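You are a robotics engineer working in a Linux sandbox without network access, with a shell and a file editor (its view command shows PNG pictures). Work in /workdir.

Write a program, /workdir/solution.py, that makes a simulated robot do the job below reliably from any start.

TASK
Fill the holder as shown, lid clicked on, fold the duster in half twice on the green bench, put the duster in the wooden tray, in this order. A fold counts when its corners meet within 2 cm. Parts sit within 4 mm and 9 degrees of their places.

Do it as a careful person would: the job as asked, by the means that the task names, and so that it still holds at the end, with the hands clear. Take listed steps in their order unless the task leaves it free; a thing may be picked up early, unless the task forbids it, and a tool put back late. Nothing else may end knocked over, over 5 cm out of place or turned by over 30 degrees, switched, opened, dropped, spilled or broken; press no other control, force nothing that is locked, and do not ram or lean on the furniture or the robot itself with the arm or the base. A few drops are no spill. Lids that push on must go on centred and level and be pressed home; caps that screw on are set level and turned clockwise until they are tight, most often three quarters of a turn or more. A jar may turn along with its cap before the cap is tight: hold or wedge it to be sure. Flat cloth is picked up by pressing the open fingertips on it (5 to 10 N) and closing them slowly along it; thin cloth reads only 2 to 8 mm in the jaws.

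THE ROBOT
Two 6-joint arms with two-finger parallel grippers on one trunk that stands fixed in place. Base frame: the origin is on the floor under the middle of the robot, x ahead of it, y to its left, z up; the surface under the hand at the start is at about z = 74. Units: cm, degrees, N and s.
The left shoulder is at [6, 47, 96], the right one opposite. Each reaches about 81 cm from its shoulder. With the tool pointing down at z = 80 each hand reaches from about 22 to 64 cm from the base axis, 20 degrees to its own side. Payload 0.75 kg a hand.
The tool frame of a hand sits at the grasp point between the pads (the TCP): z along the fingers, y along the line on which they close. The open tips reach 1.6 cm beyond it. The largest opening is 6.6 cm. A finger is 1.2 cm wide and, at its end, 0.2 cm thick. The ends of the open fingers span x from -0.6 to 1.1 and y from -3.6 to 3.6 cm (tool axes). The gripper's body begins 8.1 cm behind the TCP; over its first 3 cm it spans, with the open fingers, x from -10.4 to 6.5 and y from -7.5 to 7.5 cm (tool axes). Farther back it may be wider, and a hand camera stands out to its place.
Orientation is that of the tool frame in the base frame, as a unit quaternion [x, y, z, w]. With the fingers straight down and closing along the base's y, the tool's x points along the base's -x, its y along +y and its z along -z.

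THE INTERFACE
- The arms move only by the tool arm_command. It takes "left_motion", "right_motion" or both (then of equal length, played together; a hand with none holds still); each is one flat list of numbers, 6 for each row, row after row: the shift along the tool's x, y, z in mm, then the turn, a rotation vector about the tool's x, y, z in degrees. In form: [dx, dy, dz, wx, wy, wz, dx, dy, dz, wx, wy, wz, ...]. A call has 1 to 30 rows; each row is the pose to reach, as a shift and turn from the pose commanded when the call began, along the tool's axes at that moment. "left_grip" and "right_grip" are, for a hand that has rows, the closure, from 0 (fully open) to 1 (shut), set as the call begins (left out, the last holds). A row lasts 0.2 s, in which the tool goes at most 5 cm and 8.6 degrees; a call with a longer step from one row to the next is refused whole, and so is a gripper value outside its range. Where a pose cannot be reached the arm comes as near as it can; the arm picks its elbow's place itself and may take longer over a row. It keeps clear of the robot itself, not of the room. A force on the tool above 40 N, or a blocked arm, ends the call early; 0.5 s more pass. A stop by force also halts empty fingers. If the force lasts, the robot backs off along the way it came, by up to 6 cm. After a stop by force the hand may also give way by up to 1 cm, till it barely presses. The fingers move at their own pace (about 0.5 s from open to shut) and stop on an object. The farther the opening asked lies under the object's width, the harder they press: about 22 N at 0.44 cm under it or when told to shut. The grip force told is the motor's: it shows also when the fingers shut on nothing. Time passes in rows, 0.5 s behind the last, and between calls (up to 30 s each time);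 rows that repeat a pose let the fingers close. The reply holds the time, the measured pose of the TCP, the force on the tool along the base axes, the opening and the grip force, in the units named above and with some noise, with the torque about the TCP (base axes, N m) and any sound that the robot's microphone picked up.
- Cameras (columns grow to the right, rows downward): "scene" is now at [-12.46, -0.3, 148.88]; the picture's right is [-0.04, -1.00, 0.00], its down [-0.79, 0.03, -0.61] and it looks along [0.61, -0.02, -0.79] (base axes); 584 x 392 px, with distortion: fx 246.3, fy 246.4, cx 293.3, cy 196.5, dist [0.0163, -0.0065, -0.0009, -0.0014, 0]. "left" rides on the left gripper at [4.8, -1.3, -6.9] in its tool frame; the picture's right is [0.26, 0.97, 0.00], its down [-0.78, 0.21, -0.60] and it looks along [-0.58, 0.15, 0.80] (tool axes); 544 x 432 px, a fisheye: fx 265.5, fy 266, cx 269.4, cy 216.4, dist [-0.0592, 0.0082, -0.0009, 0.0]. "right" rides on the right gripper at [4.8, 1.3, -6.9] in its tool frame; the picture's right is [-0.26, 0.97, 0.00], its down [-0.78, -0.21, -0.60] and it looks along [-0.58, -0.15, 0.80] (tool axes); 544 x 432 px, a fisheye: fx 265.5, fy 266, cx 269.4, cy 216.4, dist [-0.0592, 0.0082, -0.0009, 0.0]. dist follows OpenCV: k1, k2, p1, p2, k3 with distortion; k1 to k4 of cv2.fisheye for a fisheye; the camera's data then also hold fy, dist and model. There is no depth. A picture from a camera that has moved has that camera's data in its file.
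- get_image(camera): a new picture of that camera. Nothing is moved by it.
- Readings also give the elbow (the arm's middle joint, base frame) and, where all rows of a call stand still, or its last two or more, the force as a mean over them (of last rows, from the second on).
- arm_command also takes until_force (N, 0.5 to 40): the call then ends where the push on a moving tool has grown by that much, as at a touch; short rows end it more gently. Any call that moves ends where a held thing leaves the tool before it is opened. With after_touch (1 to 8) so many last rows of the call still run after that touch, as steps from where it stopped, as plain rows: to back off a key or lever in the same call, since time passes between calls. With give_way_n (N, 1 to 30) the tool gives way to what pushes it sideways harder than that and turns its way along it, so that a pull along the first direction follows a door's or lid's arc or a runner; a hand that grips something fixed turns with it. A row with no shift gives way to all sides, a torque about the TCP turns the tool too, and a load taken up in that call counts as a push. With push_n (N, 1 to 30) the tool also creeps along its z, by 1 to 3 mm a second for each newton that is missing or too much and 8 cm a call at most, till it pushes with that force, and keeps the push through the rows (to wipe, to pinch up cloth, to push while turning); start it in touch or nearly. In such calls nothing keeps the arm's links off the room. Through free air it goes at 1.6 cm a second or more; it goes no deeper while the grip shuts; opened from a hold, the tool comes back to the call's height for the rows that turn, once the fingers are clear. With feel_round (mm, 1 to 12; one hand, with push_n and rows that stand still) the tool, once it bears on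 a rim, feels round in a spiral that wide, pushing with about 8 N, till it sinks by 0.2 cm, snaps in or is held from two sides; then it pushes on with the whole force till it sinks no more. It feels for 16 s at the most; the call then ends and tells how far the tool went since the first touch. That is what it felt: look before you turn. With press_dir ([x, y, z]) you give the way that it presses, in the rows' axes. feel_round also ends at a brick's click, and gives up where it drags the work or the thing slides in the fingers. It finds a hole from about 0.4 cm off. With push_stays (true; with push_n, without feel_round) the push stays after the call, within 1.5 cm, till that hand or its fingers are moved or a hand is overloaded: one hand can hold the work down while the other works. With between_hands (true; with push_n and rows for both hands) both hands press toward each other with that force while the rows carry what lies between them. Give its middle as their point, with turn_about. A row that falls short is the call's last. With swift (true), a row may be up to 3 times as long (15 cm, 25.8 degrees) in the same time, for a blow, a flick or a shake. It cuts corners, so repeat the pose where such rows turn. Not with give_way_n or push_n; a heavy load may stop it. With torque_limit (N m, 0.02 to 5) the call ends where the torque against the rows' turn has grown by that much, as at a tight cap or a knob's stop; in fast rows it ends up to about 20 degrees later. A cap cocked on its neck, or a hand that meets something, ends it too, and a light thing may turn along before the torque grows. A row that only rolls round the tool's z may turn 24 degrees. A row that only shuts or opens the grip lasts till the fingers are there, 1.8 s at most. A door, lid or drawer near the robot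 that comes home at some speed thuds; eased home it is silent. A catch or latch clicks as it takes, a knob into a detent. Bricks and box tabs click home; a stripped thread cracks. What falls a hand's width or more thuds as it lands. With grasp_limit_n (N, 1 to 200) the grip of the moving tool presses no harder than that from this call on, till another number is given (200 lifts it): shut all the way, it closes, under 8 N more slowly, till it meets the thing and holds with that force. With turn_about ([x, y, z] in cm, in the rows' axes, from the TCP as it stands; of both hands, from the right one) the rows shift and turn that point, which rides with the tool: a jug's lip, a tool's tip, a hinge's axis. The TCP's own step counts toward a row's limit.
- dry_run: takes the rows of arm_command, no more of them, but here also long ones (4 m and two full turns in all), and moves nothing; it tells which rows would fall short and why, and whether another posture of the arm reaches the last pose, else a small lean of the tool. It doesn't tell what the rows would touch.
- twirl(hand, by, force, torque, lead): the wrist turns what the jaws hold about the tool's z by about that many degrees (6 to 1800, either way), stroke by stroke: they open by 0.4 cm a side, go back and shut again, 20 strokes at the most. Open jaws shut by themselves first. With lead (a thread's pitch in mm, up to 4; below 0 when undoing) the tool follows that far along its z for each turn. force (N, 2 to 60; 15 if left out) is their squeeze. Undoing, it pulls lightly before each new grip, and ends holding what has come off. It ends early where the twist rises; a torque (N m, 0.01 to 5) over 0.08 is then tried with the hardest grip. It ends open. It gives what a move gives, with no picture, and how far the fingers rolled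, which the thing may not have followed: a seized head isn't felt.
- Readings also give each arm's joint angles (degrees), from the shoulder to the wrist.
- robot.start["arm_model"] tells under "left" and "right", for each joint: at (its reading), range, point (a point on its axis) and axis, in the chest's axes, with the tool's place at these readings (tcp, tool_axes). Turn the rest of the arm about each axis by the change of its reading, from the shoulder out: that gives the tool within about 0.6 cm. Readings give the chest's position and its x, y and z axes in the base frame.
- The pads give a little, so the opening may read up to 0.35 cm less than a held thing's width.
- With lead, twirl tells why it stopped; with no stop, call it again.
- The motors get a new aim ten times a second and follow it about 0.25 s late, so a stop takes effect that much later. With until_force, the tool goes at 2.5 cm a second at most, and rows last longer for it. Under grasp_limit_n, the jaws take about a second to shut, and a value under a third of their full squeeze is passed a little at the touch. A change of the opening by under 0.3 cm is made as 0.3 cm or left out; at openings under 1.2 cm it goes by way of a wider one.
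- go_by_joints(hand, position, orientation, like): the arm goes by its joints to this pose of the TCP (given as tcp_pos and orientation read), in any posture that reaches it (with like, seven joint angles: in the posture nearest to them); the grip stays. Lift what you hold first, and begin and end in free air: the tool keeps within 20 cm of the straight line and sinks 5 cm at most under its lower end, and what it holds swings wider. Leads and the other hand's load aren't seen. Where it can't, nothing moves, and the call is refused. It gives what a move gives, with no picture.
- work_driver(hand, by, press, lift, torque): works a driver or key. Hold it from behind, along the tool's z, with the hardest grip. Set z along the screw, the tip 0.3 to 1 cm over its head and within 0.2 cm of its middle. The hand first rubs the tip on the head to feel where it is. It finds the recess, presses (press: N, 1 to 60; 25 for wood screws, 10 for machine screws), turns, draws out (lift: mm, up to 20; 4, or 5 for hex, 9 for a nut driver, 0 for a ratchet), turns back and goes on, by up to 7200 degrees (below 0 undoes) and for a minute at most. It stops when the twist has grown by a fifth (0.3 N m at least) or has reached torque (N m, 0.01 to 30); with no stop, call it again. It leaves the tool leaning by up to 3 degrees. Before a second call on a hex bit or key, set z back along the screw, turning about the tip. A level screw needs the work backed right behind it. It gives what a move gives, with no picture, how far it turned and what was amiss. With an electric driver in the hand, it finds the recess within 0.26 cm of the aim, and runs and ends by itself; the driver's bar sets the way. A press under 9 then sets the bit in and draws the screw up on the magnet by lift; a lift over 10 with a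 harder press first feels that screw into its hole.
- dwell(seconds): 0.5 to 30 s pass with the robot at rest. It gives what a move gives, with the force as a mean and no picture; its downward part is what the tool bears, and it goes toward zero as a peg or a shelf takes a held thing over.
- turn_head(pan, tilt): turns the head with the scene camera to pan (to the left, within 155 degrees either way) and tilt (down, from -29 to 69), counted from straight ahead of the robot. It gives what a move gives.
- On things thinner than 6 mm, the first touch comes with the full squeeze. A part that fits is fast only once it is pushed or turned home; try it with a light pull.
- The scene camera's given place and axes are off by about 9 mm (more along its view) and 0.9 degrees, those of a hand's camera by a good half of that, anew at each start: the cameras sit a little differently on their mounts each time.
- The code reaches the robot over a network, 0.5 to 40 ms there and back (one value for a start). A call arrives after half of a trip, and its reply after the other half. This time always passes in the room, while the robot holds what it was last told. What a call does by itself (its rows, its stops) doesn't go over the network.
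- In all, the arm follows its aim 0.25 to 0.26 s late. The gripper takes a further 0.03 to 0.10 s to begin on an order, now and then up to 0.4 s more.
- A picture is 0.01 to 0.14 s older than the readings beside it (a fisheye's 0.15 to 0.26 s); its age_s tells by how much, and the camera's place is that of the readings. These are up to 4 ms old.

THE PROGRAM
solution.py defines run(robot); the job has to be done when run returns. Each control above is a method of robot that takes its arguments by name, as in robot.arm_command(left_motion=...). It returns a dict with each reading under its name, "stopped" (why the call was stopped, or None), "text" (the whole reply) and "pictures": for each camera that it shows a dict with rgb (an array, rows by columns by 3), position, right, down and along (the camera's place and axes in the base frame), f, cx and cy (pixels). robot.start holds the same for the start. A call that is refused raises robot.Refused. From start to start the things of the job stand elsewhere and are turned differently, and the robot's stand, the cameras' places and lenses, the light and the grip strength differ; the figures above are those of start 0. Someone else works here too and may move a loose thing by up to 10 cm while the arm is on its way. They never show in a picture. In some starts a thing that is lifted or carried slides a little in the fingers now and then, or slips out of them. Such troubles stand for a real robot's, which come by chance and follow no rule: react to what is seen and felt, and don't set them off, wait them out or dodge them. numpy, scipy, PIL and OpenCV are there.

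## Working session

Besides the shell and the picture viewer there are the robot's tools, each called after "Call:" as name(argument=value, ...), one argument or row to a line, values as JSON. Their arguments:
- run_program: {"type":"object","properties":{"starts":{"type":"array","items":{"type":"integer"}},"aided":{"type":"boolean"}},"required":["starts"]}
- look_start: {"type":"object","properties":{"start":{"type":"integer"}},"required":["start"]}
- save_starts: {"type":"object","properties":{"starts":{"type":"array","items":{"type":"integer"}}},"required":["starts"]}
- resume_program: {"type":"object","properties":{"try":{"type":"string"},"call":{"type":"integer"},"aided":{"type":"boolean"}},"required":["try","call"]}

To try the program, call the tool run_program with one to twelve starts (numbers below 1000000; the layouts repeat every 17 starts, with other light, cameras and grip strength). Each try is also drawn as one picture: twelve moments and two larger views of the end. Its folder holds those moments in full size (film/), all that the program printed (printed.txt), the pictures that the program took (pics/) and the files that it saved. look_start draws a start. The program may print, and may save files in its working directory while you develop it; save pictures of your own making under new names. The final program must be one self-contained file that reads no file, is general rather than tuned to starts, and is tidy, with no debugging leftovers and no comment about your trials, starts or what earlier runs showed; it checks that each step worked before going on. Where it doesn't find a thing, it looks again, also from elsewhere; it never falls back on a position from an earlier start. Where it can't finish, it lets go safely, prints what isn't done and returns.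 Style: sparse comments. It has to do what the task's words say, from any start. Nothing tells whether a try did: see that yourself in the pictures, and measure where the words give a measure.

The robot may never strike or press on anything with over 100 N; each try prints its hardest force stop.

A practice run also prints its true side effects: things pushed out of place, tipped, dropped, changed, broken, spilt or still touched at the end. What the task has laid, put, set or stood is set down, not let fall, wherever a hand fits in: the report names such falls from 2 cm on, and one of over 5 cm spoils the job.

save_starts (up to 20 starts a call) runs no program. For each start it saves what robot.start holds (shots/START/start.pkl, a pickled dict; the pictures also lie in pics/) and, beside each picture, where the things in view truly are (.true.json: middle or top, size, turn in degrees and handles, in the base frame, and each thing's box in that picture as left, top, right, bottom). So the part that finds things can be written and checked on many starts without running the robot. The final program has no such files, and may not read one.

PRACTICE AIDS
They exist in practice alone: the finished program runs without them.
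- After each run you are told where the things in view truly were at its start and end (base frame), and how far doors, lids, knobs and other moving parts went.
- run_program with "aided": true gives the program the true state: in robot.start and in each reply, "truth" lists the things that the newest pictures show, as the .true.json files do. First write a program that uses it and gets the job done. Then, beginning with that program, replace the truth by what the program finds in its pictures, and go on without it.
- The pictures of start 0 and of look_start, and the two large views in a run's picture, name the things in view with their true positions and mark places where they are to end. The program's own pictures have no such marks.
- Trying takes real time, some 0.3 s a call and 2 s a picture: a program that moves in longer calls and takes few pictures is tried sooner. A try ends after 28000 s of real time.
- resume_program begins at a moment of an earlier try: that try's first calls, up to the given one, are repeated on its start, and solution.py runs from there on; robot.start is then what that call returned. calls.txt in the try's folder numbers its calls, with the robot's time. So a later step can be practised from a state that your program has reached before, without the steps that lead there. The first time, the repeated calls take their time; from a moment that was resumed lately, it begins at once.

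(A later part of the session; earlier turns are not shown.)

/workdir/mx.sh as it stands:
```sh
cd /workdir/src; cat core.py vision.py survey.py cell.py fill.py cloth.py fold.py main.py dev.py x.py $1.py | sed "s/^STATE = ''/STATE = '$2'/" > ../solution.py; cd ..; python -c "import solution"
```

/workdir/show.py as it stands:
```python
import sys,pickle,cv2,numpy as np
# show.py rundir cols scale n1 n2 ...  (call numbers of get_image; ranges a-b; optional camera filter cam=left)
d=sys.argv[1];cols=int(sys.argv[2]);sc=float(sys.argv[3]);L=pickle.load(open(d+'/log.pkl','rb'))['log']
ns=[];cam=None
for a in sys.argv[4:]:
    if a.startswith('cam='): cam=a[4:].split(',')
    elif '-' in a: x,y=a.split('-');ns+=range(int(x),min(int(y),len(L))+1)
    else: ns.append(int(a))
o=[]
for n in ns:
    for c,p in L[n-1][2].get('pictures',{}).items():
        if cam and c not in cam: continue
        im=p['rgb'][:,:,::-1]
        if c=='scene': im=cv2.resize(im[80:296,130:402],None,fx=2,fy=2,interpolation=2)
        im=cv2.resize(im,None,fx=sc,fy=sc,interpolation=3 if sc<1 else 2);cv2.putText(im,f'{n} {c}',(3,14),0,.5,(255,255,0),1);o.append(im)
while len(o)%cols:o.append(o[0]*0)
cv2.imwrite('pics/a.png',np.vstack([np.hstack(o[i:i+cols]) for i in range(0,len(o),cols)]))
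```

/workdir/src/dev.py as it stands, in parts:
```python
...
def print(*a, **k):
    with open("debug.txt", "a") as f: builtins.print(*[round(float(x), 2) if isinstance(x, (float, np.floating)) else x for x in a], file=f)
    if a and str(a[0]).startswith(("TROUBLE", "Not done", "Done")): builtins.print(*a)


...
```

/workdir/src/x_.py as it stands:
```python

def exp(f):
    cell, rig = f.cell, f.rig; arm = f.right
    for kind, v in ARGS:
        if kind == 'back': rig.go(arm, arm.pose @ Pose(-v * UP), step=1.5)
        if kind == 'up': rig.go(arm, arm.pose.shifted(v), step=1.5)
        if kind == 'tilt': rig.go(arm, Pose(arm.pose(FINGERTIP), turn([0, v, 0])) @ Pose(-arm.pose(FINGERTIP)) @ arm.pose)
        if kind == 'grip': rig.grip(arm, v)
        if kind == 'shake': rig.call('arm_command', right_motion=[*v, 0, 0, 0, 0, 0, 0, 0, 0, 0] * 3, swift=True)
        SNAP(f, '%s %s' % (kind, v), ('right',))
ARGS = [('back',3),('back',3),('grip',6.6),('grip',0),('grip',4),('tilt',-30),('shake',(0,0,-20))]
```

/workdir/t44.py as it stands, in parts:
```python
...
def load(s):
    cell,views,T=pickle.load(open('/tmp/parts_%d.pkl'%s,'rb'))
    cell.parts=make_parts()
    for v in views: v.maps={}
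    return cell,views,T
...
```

```bash
cd /workdir; ls runs | sed 's/_start.*//' | uniq -c | tail -40 | awk '{printf "%s:%s ", $2, $1}'; python t90.py 118 119 120 121 122 123 124 125 126 127 128 129 | cut -c1-200
```

```text
091:1 092:12 093:12 094:1 095:1 096:1 097:1 098:1 099:12 100:12 101:8 102:12 103:12 104:12 105:12 106:8 107:9 108:1 109:1 110:1 111:1 112:1 113:1 114:1 115:1 116:1 117:1 118:12 119:1 120:12 121:12 122:12 123:10 124:1 125:1 126:8 127:8 128:1 129:12 130:12 118_3   f1 -0.3 -0.2 |  0.7  0.7 band 1.6 heel 0.05/1 pin -0.2  0.0  0.6  0.5 L 29.9 w 0.22 0.18 | H 2.0 -3.5 -1.8 y 0.5 -0.7 -1.2 z 0.7 2.1 0.2  | 1.3 1.4 -0.2 y 1.0 0.4 0 ALL 1.8
118_4   f1 -0.4 -0.3 |  0.8  0.7 band 1.5 heel 0.35/1 pin -0.1 -0.2  0.8  0.6 L 30.1 w 0.35 0.30 | H 0.8 -2.2 -1.4 y 0.6 -0.9 -0.5 z 0.2 0.5 0  | 0.2 0.1 -0.2 y 0.8 1.0 1.3 ALL 1.3
118_8   f1 -0.3 -0.1 |  0.8  0.6 band 1.4 heel 0.75/1 pin -0.1  0.0  0.6  0.5 L 30.2 w 0.23 0.17 | H 0.5 -3.3 -3.0 y 0 -2.4 -0.9  | 0.2 -0.3 0 y 0.4 -1.1 0.1 ALL 1.6
118_9   f1 -0.2 -0.2 |  1.1  0.8 band 1.5 heel 0.95/1 pin  0.3 -0.1  1.2  1.0 L 30.1 w 0.22 0.18 | H 1.4 -3.1 -1.7 y -1.0 -1.1 -1.1 z -0.6 1.6 0.1  | -1.6 1.3 0 y -1.9 -0.9 -0.8 ALL 3.1
118_12  f1 -0.5 -0.3 |  0.9  0.7 band 1.4 heel 0.05/1 pin -0.4 -0.3  0.4  0.8 L 30.2 w 0.30 0.16 | H 0.4 -3.0 -2.1 y 0.5 -0.9 -0.6 z 0.1 1.2 0  | 0.6 -0.1 -0.9 y 1.0 0 0 ALL 1.8
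118_13  f1 -0.2 -0.1 |  0.8  0.8 band 1.7 heel 0.50/1 pin  0.5  0.2  1.0  0.7 L 30.4 w 0.53 0.59 | H 0.1 -1.3 -1.5 y 0.1 -2.2 -0.4  | -0.1 -0.9 -0.4 y -0.2 -1.1 0.7 ALL 1.9
118_34  f1 -0.4  0.0 |  0.8  0.7 band 1.6 heel 0.50/1 pin  0.1  0.3  0.4  0.5 L 30.3 w 0.76 0.18 | H 0.9 -3.2 -1.9 y 0.3 -2.2 -0.4  | 0.1 -1.0 -0.5 y 0.7 -0.5 0.9 ALL 1.7
118_36  f1 -0.3 -0.1 |  0.8  0.6 band 1.5 heel 0.35/1 pin  0.2  0.0  1.0  0.6 L 30.2 w 0.73 0.20 | H 1.0 -2.1 -1.7 y 0.4 2.8 2.2 z 0.5 4.6 3.5  | 0.5 4.6 3.5 y 1.1 3.6 2.7 ALL 5.8
118_38  f1 -0.3  0.1 |  0.6  0.5 band 1.6 heel 0.55/1 pin  0.0  0.8  0.8  0.1 L 30.0 w 0.26 0.18 | H 0.3 -1.8 -1.7 y 0.4 -1.5 -0.5 z 0.3 0.5 0  | 0.5 0.3 -0.1 y 1.1 -0.3 0.6 ALL 1.4
118_42  f1 -0.4 -0.2 |  0.7  0.6 band 1.5 heel 0.40/1 pin -0.4  0.2  0.7  0.3 L 30.0 w 0.30 0.21 | H -0.1 -2.0 -1.1 y 0.9 -0.5 -0.5 z 0.1 0.5 0  | 0.1 0.2 -0.2 y 1.2 -0.8 -0.7 ALL 2.0
120_0   f1  0.1  0.1 |  0.8  0.8 band 1.8 heel 0.10/1 pin  0.6  0.5  0.8  0.2 L 30.4 w 0.18 0.60 | H 0.9 -4.7 -4.1 y -1.2 -2.6 -0.3 z -0.7 0 0.3  | 3.4 -1.0 0 y -0.5 -0.4 2.0 ALL 4.4
120_2   f1 -0.1 -0.3 |  1.1  0.8 band 0.0 heel -0.60/4 pin -0.4  0.2  0.7 -0.8 L 26.7 w 0.15 0.71 | H 0 -3.2 -1.7 y 0.5 2.4 2.1  | 0 -0.7 -0.7 y 1.2 2.7 2.6 ALL 2.8
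120_3   f1 -0.3 -0.2 |  0.8  0.8 band 1.6 heel 0.10/1 pin  0.5  0.3  0.6  0.6 L 30.4 w 0.54 0.80 | H 1.2 -1.8 -2.1 y -1.1 -1.8 -0.7 z 0.9 0.7 0.2  | 1.5 -0.2 -0.3 y -0.6 -1.2 0.3 ALL 2.0
120_4   f1 -0.3  0.0 |  0.7  0.6 band 1.7 heel 0.30/3 pin  0.1  0.7  0.7  0.0 L 30.0 w 0.24 0.16 | H 0 -2.2 -0.9 y -2.3 -2.4 -0.3  | 0.1 -0.6 0 y -1.6 -0.4 1.7 ALL 3.3
120_8   f1  0.0 -0.3 |  0.9  0.5 band 1.5 heel 0.25/1 pin -0.1 -0.1  0.8  0.2 L 30.3 w 0.73 0.20 | H 0.2 -2.0 -1.9 y 0.5 -0.3 -0.6 z 0.2 0.6 -0.1  | 0.3 0.4 -0.3 y 1.1 0.6 0 ALL 1.3
120_9   f1 -0.4 -0.2 |  0.9  0.5 band 1.4 heel 0.15/2 pin -0.3 -0.1  0.6  0.4 L 30.2 w 0.31 0.40 | H 1.0 -1.0 -0.9 y -0.9 1.6 2.7 z 0.5 0.9 0.3  | 0.7 0.8 0.3 y 0.7 3.1 4.1 ALL 4.1
120_12  f1 -0.4 -0.4 |  0.8  0.7 band 1.5 heel 0.30/2 pin -0.3  0.3  0.6  0.6 L 30.3 w 0.84 0.27 | H -0.3 -1.7 -1.7 y 1.2 -0.3 -0.5 z 0.9 0.9 -0.1  | 1.3 0.4 -0.5 y 1.9 0.7 0.1 ALL 2.5
120_13  f1 -0.3 -0.1 |  0.7  0.6 band 1.5 heel 0.10/2 pin -0.1  0.1  0.8  0.5 L 30.2 w 0.26 0.17 | H 0.3 -2.0 -1.8 y 0.4 -1.6 -1.0  | 0.1 0.1 -0.1 y 0.8 -0.5 -0.1 ALL 1.3
120_34  f1 -0.3  0.1 |  0.7  0.7 band 1.7 heel 0.15/4 pin  0.2  0.6  0.5 -0.1 L 29.3 w 0.83 0.17 | H 2.7 -2.4 -0.7 y -1.5 1.5 3.8 z -0.8 2.9 3.9  | -0.6 2.4 3.9 y -1.8 1.9 3.9 ALL 7.3
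120_38  f1 -0.3  0.0 |  0.7  0.6 band 1.7 heel 0.30/2 pin  0.3  0.3  0.8  0.7 L 30.4 w 0.82 0.18 | H 0 -2.1 -1.4 y 0.3 -1.2 -0.3  | 0.3 -0.1 -0.1 y 1.2 0.7 1.4 ALL 1.4
120_42  f1 -0.3 -0.1 |  0.8  0.6 band 1.5 heel 0.20/1 pin  0.2  0.7  0.9  0.4 L 30.0 w 0.76 0.23 | H 0.6 -2.2 -2.3 y -1.6 -0.3 0.3  | 0.3 0.3 0 y -0.5 1.4 2.1 ALL 2.6
121_0   f1 -0.5 -0.1 |  0.9  0.8 band 1.5 heel 0.60/2 pin -0.6  0.0  0.6  0.4 L 30.2 w 0.34 0.47 | H 0.3 -1.3 -1.3 y 0.4 -0.1 -0.7 z 0.1 0.6 -0.1  | 0.2 0.4 -0.2 y 0.9 1.3 0.6 ALL 1.4
121_2   f1  0.0  0.0 |  1.1  0.8 band 1.6 heel 0.50/1 pin  0.3  0.6  1.1  0.3 L 29.9 w 0.24 0.17 | H 0.3 -1.3 -1.0 y 0.6 -0.7 -0.6 z 0.4 0.9 0  | 0.6 0.6 -0.1 y 1.4 0.1 0 ALL 1.6
121_4   f1 -0.4 -0.4 |  0.8  0.8 band 1.5 heel 0.40/1 pin  0.1 -0.1  0.9  0.5 L 29.9 w 0.35 0.22 | H 0 -2.3 -1.6 y 0.7 0.2 -0.5 z 0.2 0.9 -0.1  | 0.4 0.5 -0.2 y 1.1 0.1 -0.5 ALL 1.7
121_8   f1 -0.4  0.0 |  0.7  0.6 band 1.5 heel -0.91/4 pin -1.7  0.2 -1.0 -0.2 L 29.8 w 0.99 0.26 | H 1.6 1.9 -0.9 y 12.0 9.0 -1.5 z 5.1 3.2 0.4  | 11.1 7.3 -0.5 y 15.3 12.7 2.4 ALL 18.9
121_9   f1 -0.3 -0.5 |  1.0  0.9 band 1.4 heel 0.50/1 pin -0.3 -0.3  0.7  0.8 L 30.1 w 0.22 0.35 | H 0.1 -3.1 -3.0 y 0.1 -1.1 -1.1 z 0 0.6 0  | 0 0.2 -0.2 y 0.2 -0.4 -0.4 ALL 0.7
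121_12  f1 -0.4 -0.3 |  0.8  0.8 band 1.5 heel 0.60/1 pin -0.3  0.1  0.7  0.5 L 30.1 w 0.30 0.16 | H 0.2 -2.7 -2.3 y 0.6 -0.8 -0.8 z 0.5 0.6 0.3  | 0.9 0.2 0 y 1.2 0.4 -0.1 ALL 1.6
121_13  f1 -0.4 -0.2 |  0.8  0.8 band 1.6 heel 0.45/2 pin  0.1  0.0  0.9  0.7 L 30.1 w 0.59 0.17 | H 0.8 -2.6 -2.5 y 0.2 -0.7 -0.5 z 0.2 0.8 -0.2  | 0.1 0.4 -0.4 y 0.5 1.5 1.5 ALL 1.6
121_34  f1 -0.2  0.1 |  0.6  0.5 band 1.7 heel 0.35/2 pin -0.2  0.4  0.3  0.6 L 30.2 w 0.30 0.18 | H 0 -3.5 -2.5 y 0.6 -1.2 -0.8 z 0.5 1.2 0.1  | 0.7 0.9 0 y 1.2 1.0 1.4 ALL 1.4
121_36  f1  0.0  0.0 |  0.8  0.8 band 2.3 heel -1.54/3 pin  0.0  0.0  0.7  0.7 L 29.3 w 0.43 0.20 | H 0.2 -2.3 -2.1 y -0.5 -2.2 -3.8 z -0.7 -1.5 -3.4  | -0.4 -2.5 -4.4 y -0.2 -1.5 -2.9 ALL 5.3
121_38  f1 -0.3  0.0 |  0.7  0.6 band 1.7 heel 0.50/1 pin  0.3  0.5  0.9  0.2 L 30.1 w 0.19 0.18 | H 0.4 -1.9 -1.1 y -2.0 -1.5 0.2  | 0.2 -0.3 0.2 y -1.0 -0.1 1.4 ALL 2.4
121_42  f1 -0.3 -0.1 |  0.8  0.7 band 1.6 heel 0.50/1 pin  0.3 -0.1  0.9  0.7 L 30.3 w 0.76 0.28 | H 0.2 -1.7 -1.6 y 0.6 -0.8 -1.0 z 0.4 0.5 -0.1  | 0.5 0.1 -0.4 y 1.2 -0.3 -0.7 ALL 2.1
122_0   f1 -0.1  0.0 |  0.7  0.8 band 1.8 heel 0.55/2 pin -0.3  1.1  0.1  0.4 L 30.3 w 0.21 0.18 | H 0.7 -2.3 -2.3 y -0.1 -0.2 -0.6 z 0.1 3.1 0.1  | 0.2 2.3 0.1 y 0.1 0.4 0.6 ALL 2.4
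122_2   f1 -0.3 -0.2 |  1.0  0.5 band 1.3 heel 0.30/2 pin -0.4  0.4  0.7  0.6 L 30.1 w 0.63 0.17 | H -0.1 -0.8 -0.5 y 0.8 0.9 0.2 z 0.1 0.9 -0.1  | 0.3 0.8 0 y 1.4 1.3 0.2 ALL 1.5
122_3   f1 -0.3 -0.4 |  0.8  0.7 band 0.0 heel 0.40/2 pin -0.3 -0.1  0.5  1.0 L 30.1 w 0.20 0.16 | H 0.6 -3.9 -3.5 y -0.4 -2.7 -0.5  | 0.5 -1.6 -0.7 y 0.9 -1.1 0.4 ALL 2.9
122_4   f1 -0.5 -0.2 |  0.8  0.7 band 1.6 heel 0.30/1 pin  0.0 -0.1  0.9  0.7 L 30.2 w 0.84 0.24 | H 0.1 -1.4 -1.3 y 0.6 -0.4 -0.4 z 0.3 0.7 0  | 0.5 0.5 -0.1 y 1.1 0.6 0.5 ALL 1.2
122_8   f1 -0.2  0.0 |  0.9  0.8 band 1.7 heel 0.45/1 pin  0.2  0.0  1.0  0.7 L 30.2 w 0.79 0.30 | H 0.4 -3.7 -3.1 y 0.4 -1.4 -0.9 z 0.5 0.9 0.1  | 0.4 0.1 -0.4 y 0.8 1.2 1.8 ALL 1.8
122_9   f1  0.1 -0.1 |  0.9  0.9 band 1.7 heel 0.40/2 pin  0.2  0.2  0.9  1.0 L 30.0 w 0.31 0.35 | H 1.3 -3.5 -2.4 y 0.7 -1.8 -1.5 z -0.5 -1.5 -2.8  | 1.0 -2.2 -3.4 y 1.1 0.1 0.5 ALL 4.4
122_12  f1 -0.4 -0.4 |  0.8  0.7 band 0.0 heel 0.45/2 pin  0.5 -0.1  0.8  0.5 L 30.1 w 0.24 0.16 | H 1.2 -0.5 -0.4 y -1.6 1.0 1.6 z 0 0.8 0.1  | 1.0 1.1 0.3 y -0.3 2.0 2.2 ALL 2.6
122_13  f1 -0.3 -0.1 |  0.6  0.6 band 1.5 heel 0.50/1 pin  0.4  0.0  1.2  1.1 L 30.2 w 0.66 0.66 | H 0.6 -3.3 -2.3 y 0.2 -2.1 -0.7  | 0.2 -0.9 -0.5 y 0.6 -1.0 0.6 ALL 2.0
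122_34  f1 -0.2  0.0 |  0.7  0.7 band 1.8 heel 0.35/1 pin  0.4  0.2  0.8  0.9 L 30.2 w 0.83 0.17 | H 0.3 -1.8 -1.2 y -0.5 -2.6 -2.4 z 0.6 1.2 0  | 0.8 0.9 -0.1 y 0.1 -1.5 -1.4 ALL 1.8
122_36  f1 -0.3  0.0 |  0.7  0.6 band 1.5 heel 0.45/2 pin -0.5  0.0  0.6  0.1 L 30.3 w 0.29 0.85 | H 0.1 -1.7 -0.9 y 0 1.1 1.0  | 0.2 0.1 -0.2 y 0.3 2.7 2.7 ALL 2.7
122_38  f1 -0.4  0.1 |  0.7  0.7 band 1.7 heel 0.40/1 pin  0.1  0.1  0.8  0.4 L 30.0 w 0.26 0.19 | H 0.3 -1.6 -1.6 y 0.3 -0.7 -1.0 z 0.2 0.8 -0.2  | 0.3 0.3 -0.2 y 0.6 0 -0.2 ALL 1.0
122_42  f1 -0.3 -0.1 |  0.8  0.6 band 1.4 heel 0.40/1 pin  0.1  0.0  1.0  0.6 L 30.0 w 0.37 0.57 | H 0.5 -2.2 -2.2 y 0.2 -1.1 -0.3  | 0.2 -0.1 -0.2 y 0.7 0.8 1.3 ALL 1.3
123_0   f1 -0.2  0.0 |  0.6  0.7 band 1.7 heel 0.30/4 pin  0.1  0.1  0.4  0.8 L 30.3 w 0.57 0.21 | H 0.2 -2.9 -2.3 y 0 -1.5 -0.7 z 0.1 0.9 0.1  | 0.2 0.5 0 y 0.4 -0.2 0.5 ALL 0.9
123_3   f1 -0.3 -0.4 |  0.8  0.7 band 0.0 heel 0.40/2 pin -0.1 -0.8  1.4  1.7 L 27.7 w 0.22 0.20 | H 0.3 -3.4 -3.5 y -0.9 -2.3 -2.6 z -1.4 -0.3 -1.3  | -1.3 -1.2 -2.4 y -0.2 -0.5 -1.5 ALL 2.8
123_4   f1 -0.4  0.0 |  0.7  0.6 band 1.6 heel 0.40/2 pin  0.2  0.2  0.6  0.5 L 30.3 w 0.32 0.27 | H 0.5 -1.7 -1.3 y 0.1 -2.0 -1.3  | 0.5 0.2 -0.1 y 0.5 -0.1 0.4 ALL 0.7
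123_8   f1 -0.2 -0.1 |  0.7  0.6 band 1.6 heel 0.50/1 pin  0.2  0.1  0.8  0.5 L 30.0 w 0.26 0.17 | H 0.1 -2.8 -2.4 y -0.1 -2.2 -1.4  | 0 -0.1 -0.3 y 0.5 -1.5 -0.8 ALL 2.0
123_9   f1 -0.2 -0.4 |  1.1  1.0 band 1.5 heel 0.45/1 pin  0.1  0.0  0.7  1.1 L 30.1 w 0.64 0.22 | H 0 -3.0 -2.3 y 0.6 -2.3 -1.1  | 0.6 -0.3 -0.2 y 1.1 -0.7 0.3 ALL 2.0
123_12  f1 -0.5 -0.4 |  0.8  0.8 band 1.4 heel 0.35/1 pin -0.4 -0.3  0.8  0.6 L 30.1 w 0.43 0.16 | H 0.2 -2.0 -1.9 y 0.9 0.1 -0.1 z 0 0.6 -0.1  | 0.8 0.3 0.1 y 1.4 1.0 0.7 ALL 1.6
123_34  f1 -0.3  0.1 |  0.6  0.5 band 1.6 heel 0.30/1 pin  0.0  0.1  0.7  0.4 L 30.0 w 0.26 0.18 | H 0.8 -2.7 -2.1 y -0.1 -1.8 -0.8  | 0.3 -0.1 -0.2 y 0.1 0.1 0.6 ALL 0.7
123_38  f1 -0.1  0.0 |  0.8  0.6 band 1.7 heel 0.40/1 pin  0.3  0.1  0.9  0.5 L 29.9 w 0.28 0.19 | H 0.6 -2.2 -1.6 y 0.2 -1.5 -1.1  | 0.2 0 -0.2 y 0.8 0 0.3 ALL 0.9
123_42  f1 -0.3 -0.2 |  0.9  0.7 band 1.5 heel 0.50/1 pin -0.4 -0.2  0.8  0.5 L 30.2 w 0.30 0.18 | H 0.1 -1.5 -1.5 y 0.3 -0.5 -0.6 z 0 0.6 0  | 0.1 0.2 -0.2 y 0.8 0.4 0.1 ALL 0.8
129_53  f1 -0.1 -0.1 |  0.9  0.8 band 1.5 heel 0.30/2 pin  0.7 -0.5  1.4  2.2 L 27.7 w 0.23 0.20 | H 0.4 -2.0 -2.3 y 1.0 -1.4 -0.2 z 0 -0.3 -0.7  | 0.1 -0.6 -0.7 y 1.6 0.7 2.1 ALL 2.2
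129_54  f1 -0.4 -0.4 |  0.7  0.7 band 1.4 heel 0.35/1 pin -0.1 -0.2  0.8  0.8 L 30.0 w 0.23 0.18 | H 0.2 -2.2 -1.3 y 0.4 -1.8 -1.2 z 0.2 0.5 0  | 0.3 -0.5 -0.7 y 0.8 -0.3 -0.2 ALL 1.4
129_55  f1 -0.3 -0.1 |  0.7  0.7 band 1.6 heel 0.30/1 pin  0.0  0.0  0.7  0.7 L 30.3 w 0.79 0.16 | H 0.1 -2.3 -1.3 y 0.4 -0.7 -1.5 z 0.4 1.0 -0.3  | 0.6 0.8 -0.2 y 1.2 0.6 -0.1 ALL 1.5
129_56  f1 -0.2 -0.2 |  0.8  0.7 band 1.6 heel 0.40/1 pin  0.2  0.7  0.9  0.2 L 30.1 w 0.54 0.19 | H 0.1 -2.7 -2.9 y 0.6 -2.4 -1.7 z 0.3 0.6 0  | 0.4 0.2 -0.3 y 1.2 -0.2 0.4 ALL 1.4
129_57  f1 -0.2  0.0 |  0.7  0.6 band 1.6 heel 0.35/1 pin  0.2  0.0  0.7  0.7 L 30.0 w 0.55 0.26 | H 0.1 -1.7 -1.7 y 0.4 0.1 0.2 z 0.4 1.2 -0.1  | 0.4 0.9 -0.1 y 1.0 1.9 1.8 ALL 2.1
129_62  f1 -0.7  3.6 | -1.1 -1.0 band 0.0 heel -0.26/1 pin  0.4  3.8 -0.5 -1.4 L 30.2 w 0.17 0.84 | H 0.9 -0.9 -1.0 y -0.2 -3.4 0 z 1.2 -0.2 0.1  | 0.1 -0.6 0 y -0.6 -2.6 0.5 ALL 3.2
129_63  f1 -0.4 -0.3 |  0.7  0.7 band 1.5 heel 0.50/1 pin -0.2 -0.1  0.9  0.3 L 29.9 w 0.23 0.20 | H -0.1 -1.5 -0.9 y 0.7 -0.4 -0.9 z 0.1 0.6 -0.3  | 0.5 0 -0.6 y 1.5 0.8 0.3 ALL 1.6
```

```bash
cd /workdir; ls -lt --time-style=+%H:%M src | head -70 | awk '{print $6,$7}' | tr '\n' ' '; cat src/y1.py src/y2.py src/x7.py; cat ma.sh; ls states
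```

```text
  11:38 t_.py 11:37 fill.py 11:37 cloth.py 11:37 fold.py 11:37 fill_129.py 11:37 fold_129.py 11:37 cloth_129.py 10:54 main.py 10:54 core.py 10:48 t_res.py 10:41 cell.py 10:41 vision.py 10:08 cell_126.py 10:08 fill_126.py 10:08 vision_126.py 09:55 t_drop.py 09:50 fill_119.py 09:45 x_.py 09:45 x11.py 09:25 fold_121.py 08:57 cloth_118.py 08:57 fold_118.py 08:38 t_fast.py 08:28 dev.py 08:28 x10.py 08:18 x5.py 07:59 x9.py 07:47 x8.py 07:29 y2.py 07:12 y1.py 06:48 fold_103.py 05:50 x7.py 05:33 fold_092.py 05:07 x6.py 04:32 t_all.py 04:32 fold_083.py 04:25 x4.py 03:50 x3.py 03:47 x2.py 03:34 x1.py 03:26 x.py 03:13 t_fold.py 03:13 fold_067.py 03:02 v3.py 02:54 v2.py 02:48 e30.py 02:48 t_b2.py 02:48 g.py 02:36 v1.py 02:25 e29.py 02:14 t_b1.py 02:09 e28.py 01:54 e27.py 01:39 e26.py 01:32 e25.py 00:42 fold_049.py 00:33 e24.py 00:32 e23.py 00:24 e22.py 00:22 e21.py 23:55 e20.py 23:49 e19.py 23:43 e18.py 23:33 e17.py 23:31 t_c.py 23:31 cloth_old.py 23:01 fold_old.py 22:54 e16.py 22:54 e16_.py 
_fold = Folder.fold
def fold(self, edges, landing, hands, layered):
    if not layered: return _fold(self, edges, landing, hands, layered)
    crease, hands = self.pinch(edges, hands, layered)
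    up, down = self.stations(crease, landing)
    self.carry(hands, up[1:])
    for i, (tl, tr) in enumerate(V['cycles']):
        SNAP(self, "hanging", ())
        tilts = np.outer([0.3, 0.7, 1, 1, 1], (tl, tr))
        if i == 0:
            for k in range(5):
                self.carry(hands, down[k:k + 1], tilts[k:k + 1]); SNAP(self, "hanging %d" % k, ("scene",) if k < 4 else ("left", "right"))
        else:
            self.carry(hands, down, tilts)
        SNAP(self, "laid %d %d" % (tl, tr), ())
        if i < len(V['cycles']) - 1:
            self.carry(hands, down[-2::-1] + up[-1:], np.r_[tilts[-2::-1], [[0, 0]]])
    self.rig.grip(self.arms, 3.3)
    self.carry(hands, [down[-1] @ Pose((1, 0, 4))])
Folder.fold = fold

_pinch = Folder.pinch
def pinch(self, edges, hands, layered):
    if not layered or not V.get('mode'): return _pinch(self, edges, hands, layered)
    rig, L, R = self.rig, self.left, self.right
    self.hover({arm: tool @ LOOKOUT for arm, tool in hands.items()})
    inward = unit(edges[1].mean(0) - edges[0].mean(0))
    views = [self.cell.look(arm) for arm in self.arms]
    rims = [self.find_rim(*row) for row in zip(views, edges, (inward, -inward), (2.0, 6.5))]
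    rim = rims[0] @ Pose(V['ls'] * LEFT)
    lower, upper = layer_edges(views[0], rim, (-PINCH / 2, PINCH / 2)); print('  band', lower, upper - lower)
    heel = self.aim_at_layers(views[0], rim, hands[L])
    depth = rim.inverse()(heel(HEEL))[0]
    at = lambda d: heel.shifted((d - depth) * rim.R[:, 0])
    tools = {L: at(upper.mean() + V['deep']), R: fingertips(rims[1]((V['far'], -V['rs'], 0)), hands[R].R)}
    rig.grip(L, V['wide'])
    rig.go(L, heel.shifted(8 * UP))
    rig.together({arm: [tool @ Pose(-2.5 * UP)] for arm, tool in tools.items()})
    if V['mode'] == 'seed':
        seed = at(lower.mean() + 0.5)
        self.bear(L, seed, 6.0)
        rig.grip(L, V['wide'] - V['take'])
        SNAP(self, "seeded", ("left",))
        rig.go(L, seed.shifted(1.2 * UP))
        rig.grip(L, V['wide2'])
        rig.go(L, tools[L].shifted(1.2 * UP))
        self.bear(L, tools[L], 7.0); self.bear(R, tools[R], 7.0)
        SNAP(self, "set", ("left",))
        rig.grip(self.arms, 0, grasp_limit_n=30)
    if V['mode'] == 'far':
        self.bear(R, tools[R], 7.0)
        rig.grip(R, 0, grasp_limit_n=30)
        rig.go(R, tools[R].shifted(V['rise'] * UP), step=0.7)
        SNAP(self, "seeded", ("left",))
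        self.bear(L, tools[L], 7.0)
        SNAP(self, "set", ("left",))
        rig.grip(L, 0, grasp_limit_n=30)
    SNAP(self, "pinched", ("left",))
    crease = crease_between(*(tool(FINGERTIP) for tool in tools.values()))
    hands = {arm: crease.inverse() @ tool for arm, tool in tools.items()}
    self.carry(hands, [crease.shifted(3 * UP)]); SNAP(self, "lifted", ("left",))
    return crease, hands
Folder.pinch = pinch

def truth(f):
    d = f.cell.robot.truth['duster']; return np.array(d['own_corners']), np.array(d['centre'])

def tug(f, at=(3.3, -3.3), yaw=-45, wide=4.0, force=7.0, lift=0.8, move=None, arm='left', lean=0):
    cell, rig = f.cell, f.rig; arm = getattr(f, arm)
    C, mid = truth(f)
    miss = (C[[0, 2, 3]].max(0) / 2 + C[[0, 2, 3]].min(0) / 2 - C[1]) * (1, 1, 0) if move is None else np.r_[move, 0]
    spot = C[1] * (1, 1, 0) + np.r_[at, BENCH + 0.3]
    tool = fingertips(spot, downward(yaw, lean))
    rig.grip(arm, wide)
    cell.travel(arm, tool @ LOOKOUT, floor=82); SNAP(f, 'look %s' % miss, (arm.side,))
    f.bear(arm, tool, force)
    rig.grip(arm, 0, grasp_limit_n=30); SNAP(f, 'pinched %s' % arm.width, (arm.side,))
    rig.go(arm, tool.shifted(lift * UP), step=0.5)
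    rig.go(arm, tool.shifted(lift * UP + miss), tool.shifted(miss - 0.2 * UP), step=0.5, pressing=True); SNAP(f, 'moved', (arm.side,))
    rig.grip(arm, wide + 0.5)
    rig.go(arm, arm.pose.shifted(3 * UP), tool @ LOOKOUT); SNAP(f, 'off', (arm.side,))

def exp(f):
    f.survey()
    for a in ARGS: tug(f, **a)
cd /workdir; (cat src/$1.py; echo "ARGS = $3") > src/x_.py; sh mx.sh x_ $2
c0.pkl
c12.pkl
c13.pkl
c14.pkl
c2.pkl
c3.pkl
c34.pkl
c35.pkl
c36.pkl
c37.pkl
c38.pkl
c4.pkl
c41.pkl
c42.pkl
c44.pkl
c47.pkl
c7.pkl
c8.pkl
c9.pkl
f14.pkl
f2.pkl
f3.pkl
f4.pkl
f8.pkl
f9.pkl
p14.pkl
p2.pkl
p3.pkl
p4.pkl
p8.pkl
p9.pkl
```

```bash
cd /workdir; grep -il "classic\|over the\|arc" src/e*.py src/x*.py src/v*.py src/g.py src/fold_old.py; for f in x.py x1.py x2.py x3.py x4.py x8.py x9.py x10.py x11.py; do echo "--- $f"; cat src/$f; done; cat mx.sh
```

```text
src/e2.py
src/e3.py
src/e4.py
src/e9.py
src/vision.py
src/vision_126.py
src/fold_old.py
--- x.py


def run(robot):
    spy = Spy(robot); t0 = time.time()
    try:
        cell = load_state(spy)
        f = Folder(cell); f.side = 34.3
        exp(f)
    except Trouble as e:
        print("TROUBLE", e)
    finally:
        spy.save()
--- x1.py

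def exp(f):
    c = f.survey().corners
    f.tow(standing(*c.mean(0)[:2], 0)); f.withdraw(); f.survey(-25); f.cell.look(f.right)
--- x2.py

def truth(f):
    d = f.cell.robot.truth['duster']; return np.array(d['own_corners']), np.array(d['centre'])

def stroke(f, floor, high, first, last, bend=0, wide=2.0):
    cell, rig, arm = f.cell, f.rig, f.right
    C, mid = truth(f); way = unit((C.mean(0) - mid) * (1, 1, 0)); corner = C[1] * (1, 1, 0) + floor * UP
    start = corner - first * way; way = turn([0, 0, bend]) @ way
    R = downward(wrap(heading(way), 180), 0)
    at = lambda s, z: fingertips(start + s * way + z * UP, R)
    rig.grip(arm, wide)
    cell.travel(arm, at(0, 4), floor=82)
    rig.go(arm, at(0, 1.0), step=1.0, within=0.12); rig.go(arm, at(0, high), step=0.3, pressing=True)
    SNAP(f, 'down %s %s' % (arm.force, arm.pose.p - at(0, high).p), ('right',))
    for s in np.arange(1.5, first - last + 0.1, 1.5):
        rig.go(arm, at(s, high), step=0.5, pressing=True)
        SNAP(f, 's %s %s' % (arm.force[2].round(1), (arm.pose.p - at(s, high).p).round(2)), ())
    rig.go(arm, arm.pose.shifted(9 * UP))
    SNAP(f, 'up', ('right',))

def exp(f):
    f.survey(-25)
    for h in (0.1, -0.15, -0.4): stroke(f, BENCH + Tray.floor, h, 8, 5)
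--- x3.py

HIGHT, RELEASE = 7, True

def exp(f):
    cell, rig, L, R = f.cell, f.rig, f.left, f.right
    cell.look(); SNAP(f, 'laid', ())
    cr = crease_between(L.pose(FINGERTIP), R.pose(FINGERTIP)).at_height(BENCH)
    tip = R.pose(FINGERTIP)
    rig.grip(L, 3.3); rig.go(L, L.pose.shifted(4 * UP), L.pose.shifted(10 * UP + 7 * LEFT)); cell.park(L)
    SNAP(f, 'left off', ('right',))
    low = R.pose.shifted(1.2 * cr.R[:, 0] + (BENCH + 1.0 - tip[2]) * UP)
    rig.go(R, low, step=1.0, within=0.2)
    SNAP(f, 'low', ('right',))
    if RELEASE:
        rig.grip(R, 5.0); rig.go(R, low.shifted(5 * UP)); rig.call('dwell', seconds=1)
        SNAP(f, 'open', ('right',))
        rig.go(R, low.shifted(-0.4 * UP), step=1.0, within=0.2)
        SNAP(f, 'down', ('right',))
        rig.grip(R, 0, grasp_limit_n=30)
        SNAP(f, 'gripped', ('right',))
    spot = np.array([7.8, -6.2, 0])
    packet = standing(*(R.pose(FINGERTIP) - cr.R @ spot)[:2], heading(cr.R[:, 0]))
    frames, tool = f.plan_tow(packet, spot, (-90,), HIGHT)
    for a, b in ((1, 10), (10, 18), (18, 26)):
        rig.go(R, *[frame @ tool for frame in frames[a:b]], step=2.0)
        SNAP(f, 'tow %s' % (R.pose(FINGERTIP) - BENCH * UP).round(0), ('right',))
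    rig.grip(R, 2.4); f.withdraw(); f.survey(-25)
    print('inside', np.abs(cell.tray.pose.inverse()(f.outline.corners)[:, :2]).max(), heading(frames[-1].R[:, 0]))
--- x4.py

def corner_grip(f, out, tilt, depth, wide, along=2.4, high=7, low=0.1):
    cell, rig, R = f.cell, f.rig, f.right
    c = f.survey().corners
    packet = standing(*c.mean(0)[:2], 0)
    way = turn([0, 0, out]) @ AHEAD
    axes = turn([0, 0, out]) @ turn([0, tilt, 0]) @ downward(90)
    rig.grip(R, wide)
    cell.travel(R, fingertips(c[2] + ((-0.5, 1, 0) if out > -60 else (-along, 0, 0)), turn([0, 0, out]) @ downward(90)) @ LOOKOUT, floor=82)
    o = Outline(cell.look(R), cell.clutter(), BENCH + 1.1)
    y = o.crossing(c[2] + (-max(along, 3), 4, 0), -LEFT)[1]; x = o.crossing(np.array([c[2][0] - 4, y + 3, BENCH]), AHEAD)
    x = c[2][0] if x is None else x[0]
    P = np.array([x, y, BENCH]) + {0: (0, along, 0), -90: (-along, 0, 0), -45: (-0.5, 0.5, 0)}[out]
    print('corner', c[2], x, y)
    t = np.radians(tilt)
    at = lambda w: fingertips(P - depth * way + low * UP + w / 2 * (np.cos(t) * way + np.sin(t) * UP), axes)
    rig.go(R, at(wide).shifted(3 * UP)); rig.go(R, at(wide), step=1.0, within=0.15)
    SNAP(f, 'down %s' % R.force, ('right',))
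    for w in np.linspace(wide, 1.4, 5)[1:]:
        rig.go(R, at(w), right_grip=1 - w / OPEN)
    rig.grip(R, 0, grasp_limit_n=30)
    SNAP(f, 'gripped', ('right',))
    spot = packet.inverse()(P - depth * way)
    frames, _ = f.plan_tow(packet, spot, (out + 90,), high)
    tool = fingertips(0 * UP, downward(90))
    for a, b in ((1, 10), (10, 18), (18, 26)):
        rig.go(R, *[f.trailing(R, frame @ Pose(spot, turn([0, 0, out])), tool, tilt * min(1, (25.5 - i) / 5), cell.tray) for i, frame in list(enumerate(frames))[a:b]], step=2.0)
        SNAP(f, 'tow w %.2f' % R.width, ('right',))
    rig.grip(R, 2.4); f.withdraw(); f.survey(-25)
    print('inside', np.abs(cell.tray.pose.inverse()(f.outline.corners)[:, :2]).max(), heading(frames[-1].R[:, 0]))

def exp(f):
    corner_grip(f, *ARGS)
--- x8.py

def truth(f):
    d = f.cell.robot.truth['duster']; return np.array(d['own_corners'])

def trial(f, at=(4.0, 0), yaw=0, wide=4.5, force=15.0, mode='plain', lean=0, limit=30):
    cell, rig = f.cell, f.rig; arm = f.right
    cell.look(); C = truth(f)
    spot = (C[2] + C[3]) / 2 * (1, 1, 0) + np.r_[at, BENCH + 0.2]
    tool = fingertips(spot, downward(yaw, lean))
    rig.grip(arm, wide)
    cell.travel(arm, tool @ Pose(-4 * UP), floor=80)
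    f.bear(arm, tool, force)
    F = arm.force[2]
    if mode == 'plain': rig.grip(arm, 0, grasp_limit_n=limit)
    elif mode == 'push': rig.push(arm, force, 12, right_grip=1.0, grasp_limit_n=limit)
    elif mode == 'steps':
        for w in np.arange(wide - 0.35, 1.0, -0.35): rig.grip(arm, w)
        rig.grip(arm, 0, grasp_limit_n=limit)
    cell.look(arm); cell.look(); D = truth(f) - C
    print(cell.robot.n, (at, wide, force, mode, lean, limit), 'F %.1f %.1f' % (F, arm.force[2]), 'W', arm.width, 'c3 %.1f c2 %.1f c0 %.1f c1 %.1f' % tuple(D[[3, 2, 0, 1], 1]))
    rig.grip(arm, wide + 0.4, grasp_limit_n=30)
    rig.aim(arm, [arm.q + arm.lag * s for s in (0.8, 0.6, 0.4, 0.2, 0)])
    rig.go(arm, arm.pose.shifted(3 * UP))

def exp(f):
    f.survey()
    for a in ARGS: trial(f, **a)
--- x9.py

def push(f, at=(5, 1.8), move=(-1, 0), force=4.0, wide=3.0, yaw=90, lean=0):
    cell, rig = f.cell, f.rig; arm = f.right
    c = f.outline.corners[1]
    tool = fingertips(c + np.r_[at, 0.4], downward(yaw, lean))
    rig.grip(arm, wide)
    cell.travel(arm, tool @ Pose(-4 * UP), floor=80)
    f.bear(arm, tool, force); SNAP(f, 'borne', ('right',))
    p = arm.pose.p
    rig.together({arm: [arm.pose.shifted(np.r_[move, 0] * s - 0.3 * UP) for s in (0.1, 1)]}, step=0.4, pressing=True)
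    SNAP(f, 'moved %s F %.1f' % ((arm.pose.p - p).round(2), arm.force[2]), ('right',))
    rig.go(arm, arm.pose.shifted(3 * UP), tool @ LOOKOUT); SNAP(f, 'off', ('right',))

def exp(f):
    f.survey()
    for a in ARGS: push(f, **a)
--- x10.py

def exp(f):
    f.survey(); cell, rig, arm = f.cell, f.rig, f.right
    packet = standing(*f.outline.corners.mean(0)[:2], 0)
    plan = f.plan_tow(packet, f.side / 4)
    rig.grip(arm, SCOOP)
    cell.travel(arm, packet @ plan[1] @ LOOKOUT, floor=82)
    rim = Outline(cell.look(arm), cell.clutter(), packet.p[2] + 1.0).crossing(packet.at_height(BENCH)(4.5 * AHEAD), packet.R[:, 0])
    frames, tool = f.plan_tow(packet, packet.inverse()(rim)[0])
    f.scoop(frames[3] @ tool, packet.R[:, 0]); SNAP(f, "gripped", ("right",))
    spot = tool(FINGERTIP)
    for x, y, z, roll, tilt, yaw in ARGS:
        rig.go(arm, packet @ Pose(spot + (x, y, z), turn([0, 0, yaw]) @ turn([roll, tilt, 0])) @ Pose(-spot) @ tool, step=1.5)
        cell.look(); d = cell.robot.truth['duster']; C = np.array(d['own_corners'])
        SNAP(f, "%s h %.0f" % ((x, y, z, roll, tilt, yaw), heading(C.mean(0) - d['centre']) - 135), ("right",))
--- x11.py

def exp(f):
    cell, rig = f.cell, f.rig; arm = f.right
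    for kind, v in ARGS:
        if kind == 'back': rig.go(arm, arm.pose @ Pose(-v * UP), step=1.5)
        if kind == 'up': rig.go(arm, arm.pose.shifted(v), step=1.5)
        if kind == 'tilt': rig.go(arm, Pose(arm.pose(FINGERTIP), turn([0, v, 0])) @ Pose(-arm.pose(FINGERTIP)) @ arm.pose)
        if kind == 'grip': rig.grip(arm, v)
        if kind == 'shake': rig.call('arm_command', right_motion=[*v, 0, 0, 0, 0, 0, 0, 0, 0, 0] * 3, swift=True)
        SNAP(f, '%s %s' % (kind, v), ('right',))
cd /workdir/src; cat core.py vision.py survey.py cell.py fill.py cloth.py fold.py main.py dev.py x.py $1.py | sed "s/^STATE = ''/STATE = '$2'/" > ../solution.py; cd ..; python -c "import solution"
```

```bash
cd /workdir; cat src/e3.py src/e4.py src/e9.py; grep -n "def \|\"\"\"" src/fold_old.py; cat src/e2[5-9].py src/e30.py src/v?.py | head -150
```

```text
def exp(lab, L, R, rig):
    def tilt(a): return round(float(np.degrees(np.arcsin(a.pose.R[2, 1]))), 2)
    def C():
        d = lab.spy.truth['duster']; return np.array(d['own_corners'])[:, 0]
    for arm, spot, yaw in ((L, [44, 3], -90), (R, [44, -8], 90)):
        for roll in (-2, 3, -1, 2, 0, 1, 0.5):
            roll *= 1 if arm is L else -1
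            Rm = downward(yaw) @ turn([roll, 0, 0])
            g = lab.tool([*spot, BENCH + 0.1], Rm)
            if arm.pose.p[2] > 85: rig.grip(arm, 4.0); lab.cell.travel(arm, g.shifted(3 * UP), floor=84)
            rig.go(arm, g.shifted(0.7 * UP), within=0.2)
            t0 = tilt(arm)
            rig.go(arm, g.shifted(-0.8 * UP), step=0.2, until_force=5)
            t1 = tilt(arm); z1 = arm.pose.p - g.p
            rig.push(arm, 6, 4); t2 = tilt(arm); f2 = arm.force
            lab.spy.get_image(camera=arm.side); C0 = C()
            rig.push(arm, 6, 3, **{arm.side + '_grip': 1 - 2.8 / 6.6}, grasp_limit_n=30)
            lab.spy.get_image(camera=arm.side); C1 = C()
            print(lab.spy.n, arm.side, roll, 'tilts', t0, t1, t2, tilt(arm), 'z', z1[2], (arm.pose.p - g.p), 'f', f2, 'W', arm.width, 'dx', C1 - C0, lab.spy.truth['duster']['top_z'])
            rig.push(arm, 6, 3, **{arm.side + '_grip': 1 - 4 / 6.6})
            rig.go(arm, g.shifted(1.5 * UP))
        lab.cell.park(arm)


def exp(lab, L, R, rig):
    def tilt(a): return np.degrees(np.arcsin(a.pose.R[2, :2]))
    def torques(arm, r):
        pose, axes, pts = arm.chain(arm.q)
        F = np.array(r[arm.side + '_wrist_force']); M = np.array(r[arm.side + '_wrist_torque'])
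        return np.cross(axes, pose.p - pts) @ F / 100 + axes @ M
    for arm, spot, yaw in ((L, [36, 30], -90), (R, [50, -10], 90)):
        g = lab.tool([*spot, BENCH + 0.1], downward(yaw))
        rig.grip(arm, 4.0); lab.cell.travel(arm, g.shifted(3 * UP), floor=84)
        rig.go(arm, g.shifted(0.5 * UP), within=0.2)
        rig.go(arm, g.shifted(-0.8 * UP), step=0.2, until_force=5)
        q0 = arm.q.copy(); pose, axes, pts = arm.chain(q0)
        lever = np.cross(axes, pose.p - pts) @ -UP / 100
        print(arm.side, 'lever', lever, 'q', q0, tilt(arm))
        for k in (0, 1, 2, 3, 4, 2, 0):
            aim = q0 + k * lever * 1.0
            base = arm.forward(arm.q + arm.lag + SAG).inverse(); s = base @ arm.forward(aim + SAG)
            r = rig.call('arm_command', **{arm.side + '_motion': [float(v) for v in np.r_[10 * s.p, turn_of(s.R)]] * 3})
            arm.lag = aim - arm.q
            print(k, 'err', arm.lag, 'tau', torques(arm, r), 'F', arm.force, 'p', arm.pose.p - g.p, 'tilt', tilt(arm))
        rig.go(arm, g.shifted(3 * UP))
        lab.cell.park(arm)


def exp(lab, L, R, rig):
    f = Folder(lab.cell); f.side = 34.3
    for yaw, lean in ((0, 0), (0, 10), (0, 18), (0, 25), (0, 32), (0, 38), (180, -10), (180, -25), (-45, 25), (-90, 10)):
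        base = L.pose.inverse(); rows = []
        xs = range(34, 19, -1)
        for x in xs:
            s = base @ fingertips(np.array([x, 0, BENCH]), downward(yaw, lean)); rows += [float(v) for v in np.r_[10 * s.p, turn_of(s.R)]]
        t = lab.spy._r.dry_run(left_motion=rows)['text']
        import re
        m = re.search(r'row (\d+)', t)
        print(yaw, lean, 'first bad x', m and xs[int(m.group(1)) - 1], t[:170] if lean == 25 else '')
    f.fold_second()
    f.survey()
    dump_state(lab.cell, 'f2.pkl')
7:def crease_between(left, right):
8:    """The frame of a fold line: midway between the spots, its y toward the left hand's."""
12:def laying(landing, length):
13:    """Frames for the fold line that lay what hangs from it along the landing's x, the free edges at its origin."""
19:    def __init__(self, cell):
27:    def is_free(self, frame, xs, ys):
28:        """Whether this rectangle lies on the bench, clear of what stands there."""
34:    def grips(self, arm, spot, frames, yaws):
35:        """Ways to hold the fingertips at spot that the arm can keep through the frames, the most upright first."""
50:    def stations(self, crease, landing):
51:        """The frames that the fold line passes from the bench up, round and down again."""
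56:    def plan_hands(self, left, right, landing):
57:        """Tool poses for the pinch that keep the hands within reach and clear of each other."""
68:    def plan_second(self, near, far):
69:        """The edges that the left and right hand take, the landing and the hands for a strip with these long edges."""
79:    def landings(self):
80:        """Places for the first fold that leave the second one within reach."""
89:    def plan_first(self, corners):
90:        """How far the duster must be drawn in first, the landing and the hands."""
106:    def bear(self, arm, tool, force=7.0):
107:        """Sets both fingertips on the cloth evenly and presses with the shoulder and elbow, which keeps them level."""
130:    def ends(self, arm, edge, inward):
131:        """The two corners of an edge and the outline, as the hand's camera has them."""
139:    def aim_at(self, arm, edge, inward, inset, depth, aside):
140:        """The spot inset from an edge that lies midway between the borders on both sides, taken at that depth."""
154:    def hover(self, tools):
155:        """Brings the hands over the duster, the second from its own side."""
162:    def withdraw(self):
167:    def fold(self, edges, landing, hands, insets=((INSET, 2.5, 0),) * 2):
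168:        """Pinches the fold line at both ends, lifts till the halves hang together and lays them down."""
199:    def survey(self):
205:    def fold_first(self):
212:    def fold_second(self):
221:def pinch_spots(edges, first=3.0):

DEPTH, WIDE, YAW = 2.4, 6.6, 0

def squeeze(lab, f):
    cell, rig, arm = lab.cell, lab.rig, lab.R
    corners = f.survey()
    way = unit((-1, 1, 0)); yaw = heading(way) - 180 + YAW
    R = downward(yaw, 0)
    rig.grip(arm, WIDE)
    cell.travel(arm, fingertips(corners[0] - DEPTH * way, R) @ LOOKOUT, floor=82)
    o = Outline(cell.look(arm), cell.clutter())
    c = o.corner(corners[0], way)
    ends = f.sides(o, c - DEPTH * way, np.cross(UP, way))
    print('corner', corners[0], c, ends, np.linalg.norm(ends[1] - ends[0]))
    tool = fingertips(ends.mean(0), R)
    rig.go(arm, tool.shifted(3 * UP))
    f.bear(arm, tool)
    G(f, 'borne', ('right',))
    rig.grip(arm, 0, grasp_limit_n=30)
    G(f, 'shut', ('right',))
    return tool, way

def exp(lab, L, R, rig):
    f = Folder(lab.cell); f.side = 34.3
    tool, way = squeeze(lab, f)
    rig.go(R, tool.shifted(2 * UP), step=1)
    G(f, 'up2', ('right',))
    rig.go(R, tool.shifted(10 * UP - 2 * way), step=1.5)
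    G(f, 'up10', ('right', 'scene'))
    rig.go(R, tool.shifted(26 * UP - 8 * way), step=1.5)
    G(f, 'up26', ('right', 'scene'))

def lay(lab, f, yaw, far=10.0, back=10.0, high=24.0):
    cell, rig, arm = lab.cell, lab.rig, lab.R
    c = cell.tray.pose.p + Tray.floor * UP
    d = min((heading(cell.tray.pose.R[:, 0]) + 45 + 90 * k for k in range(4)), key=lambda a: abs(wrap(a - yaw - 180)))
    way = turn([0, 0, d]) @ AHEAD
    R = downward(d - 180, 0)
    at = lambda s, z: fingertips(c + s * way + z * UP, R)
    rig.go(arm, at(-back + 4, high + 3), step=2.5)
    G(f, 'over', ('right', 'scene'))
    rig.go(arm, at(-back, high), step=1.5)
    for t in (0.3, 0.6, 0.8, 1.0):
        rig.go(arm, at(-back + (far + back) * t, 0.6 + (high - 0.6) * (1 - t ** 1.3)), step=1.5)
        G(f, 'lay %.1f' % t, ('scene',))
    rig.grip(arm, 5.0)
    G(f, 'open', ('right',))
    rig.go(arm, arm.pose.shifted(12 * UP))
    G(f, 'clear', ('right', 'scene'))
    print(lab.spy.truth['duster']['lies_open'])

def exp(lab, L, R, rig):
    f = Folder(lab.cell); f.side = 34.3
    rig.call("turn_head", pan=-25, tilt=48)
    lay(lab, f, -45)

def exp(lab, L, R, rig):
    f = Folder(lab.cell); f.side = 34.3
    tow(lab, f, 'mid', np.array([-2.1, -2.0, 0]), 6.6, 0.3)

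def exp(lab, L, R, rig):
    second(lab, 0.9, 0)


def exp(lab, L, R, rig):
    t = Tilt(lab); H(t.f, 'hanging')
    t.to((24, 19, 0, 45), tag='R45')
    t.to((24, 19, 30, 45), tag='L30 R45')
    t.to((21.5, 19), tag='hanging')
    t.edge(41, 0, 35); t.lift(41)
    t.edge(41, 25, 35); t.lift(41)
    t.ramp(41, 0, 35); t.lift(41)
    t.ramp(41, 25, 35)
    rig.grip(t.arms, 3.3); H(t.f, 'open')
    rig.together({a: [a.pose @ Pose(-5 * UP)] for a in t.arms}); t.f.withdraw(); H(t.f, 'released')


def exp(lab, L, R, rig):
    f, tools, way = from_pinch(lab)
    up = lambda h: rig.together({a: [t.shifted(h * UP)] for a, t in tools.items()})
    up(7); H(f, 'up7', ('left',)); up(3.5); H(f, 'down3.5', ('left', 'right'))
    rig.grip(L, 3.0); H(f, 'open', ('left',))
    new = fingertips(tools[L](FINGERTIP) + 2.0 * way, downward(heading(way), 25))
    rig.go(L, tools[L].shifted(6.5 * UP)); rig.grip(L, 4.5)
    rig.go(L, new.shifted(6.5 * UP)); H(f, 'over', ('left',))
    rig.go(L, new.shifted(2.5 * UP), step=1.0); H(f, 'down', ('left',))
    rig.grip(L, 0, grasp_limit_n=30); H(f, 'pinched', ('left', 'right'))
    tools[L] = new
    finish(f, tools)


V_INSET, V_GAP = 2.3, -0.5
def trial(y):
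    y.lay(30, 10, V_GAP); y.lift(-1.5)
    y.lay(30, 10, -1.5); y.lift(-1.5)
    y.lay(30, 10, -1.5, False)


V_INSET, V_GAP = 2.5, 0
HEEL_LEANS, HEEL_DEPTH = (28, 32), (0.3, 0.35)
def trial(y):
    y.to([(21.5, 18, 0, 0, -1.2)], 'closer', ('left', 'right', 'scene'))
    y.lay(30, 15, -1.2)


V_INSET, V_GAP = 2.4, 0.2
def trial(y):
    y.lay(25, 15, V_GAP)
```

```bash
cd /workdir; python show.py runs/130_start8 3 0.9 56-86 ; python - <<'E'
import pickle
L=pickle.load(open('/workdir/runs/130_start8/log.pkl','rb'))['log']
print([(i+1,l[1].get('camera')) for i,l in enumerate(L) if l[0]=='get_image'])
E
```

```text
[(4, 'scene'), (9, 'left'), (10, 'right'), (12, 'scene'), (22, 'scene'), (26, 'scene'), (39, 'scene'), (45, 'left'), (46, 'right'), (50, 'scene'), (51, 'left'), (59, 'left'), (68, 'left'), (69, 'right'), (71, 'left'), (74, 'scene'), (86, 'scene'), (89, 'right'), (92, 'scene'), (99, 'right'), (102, 'right'), (109, 'scene')]
```

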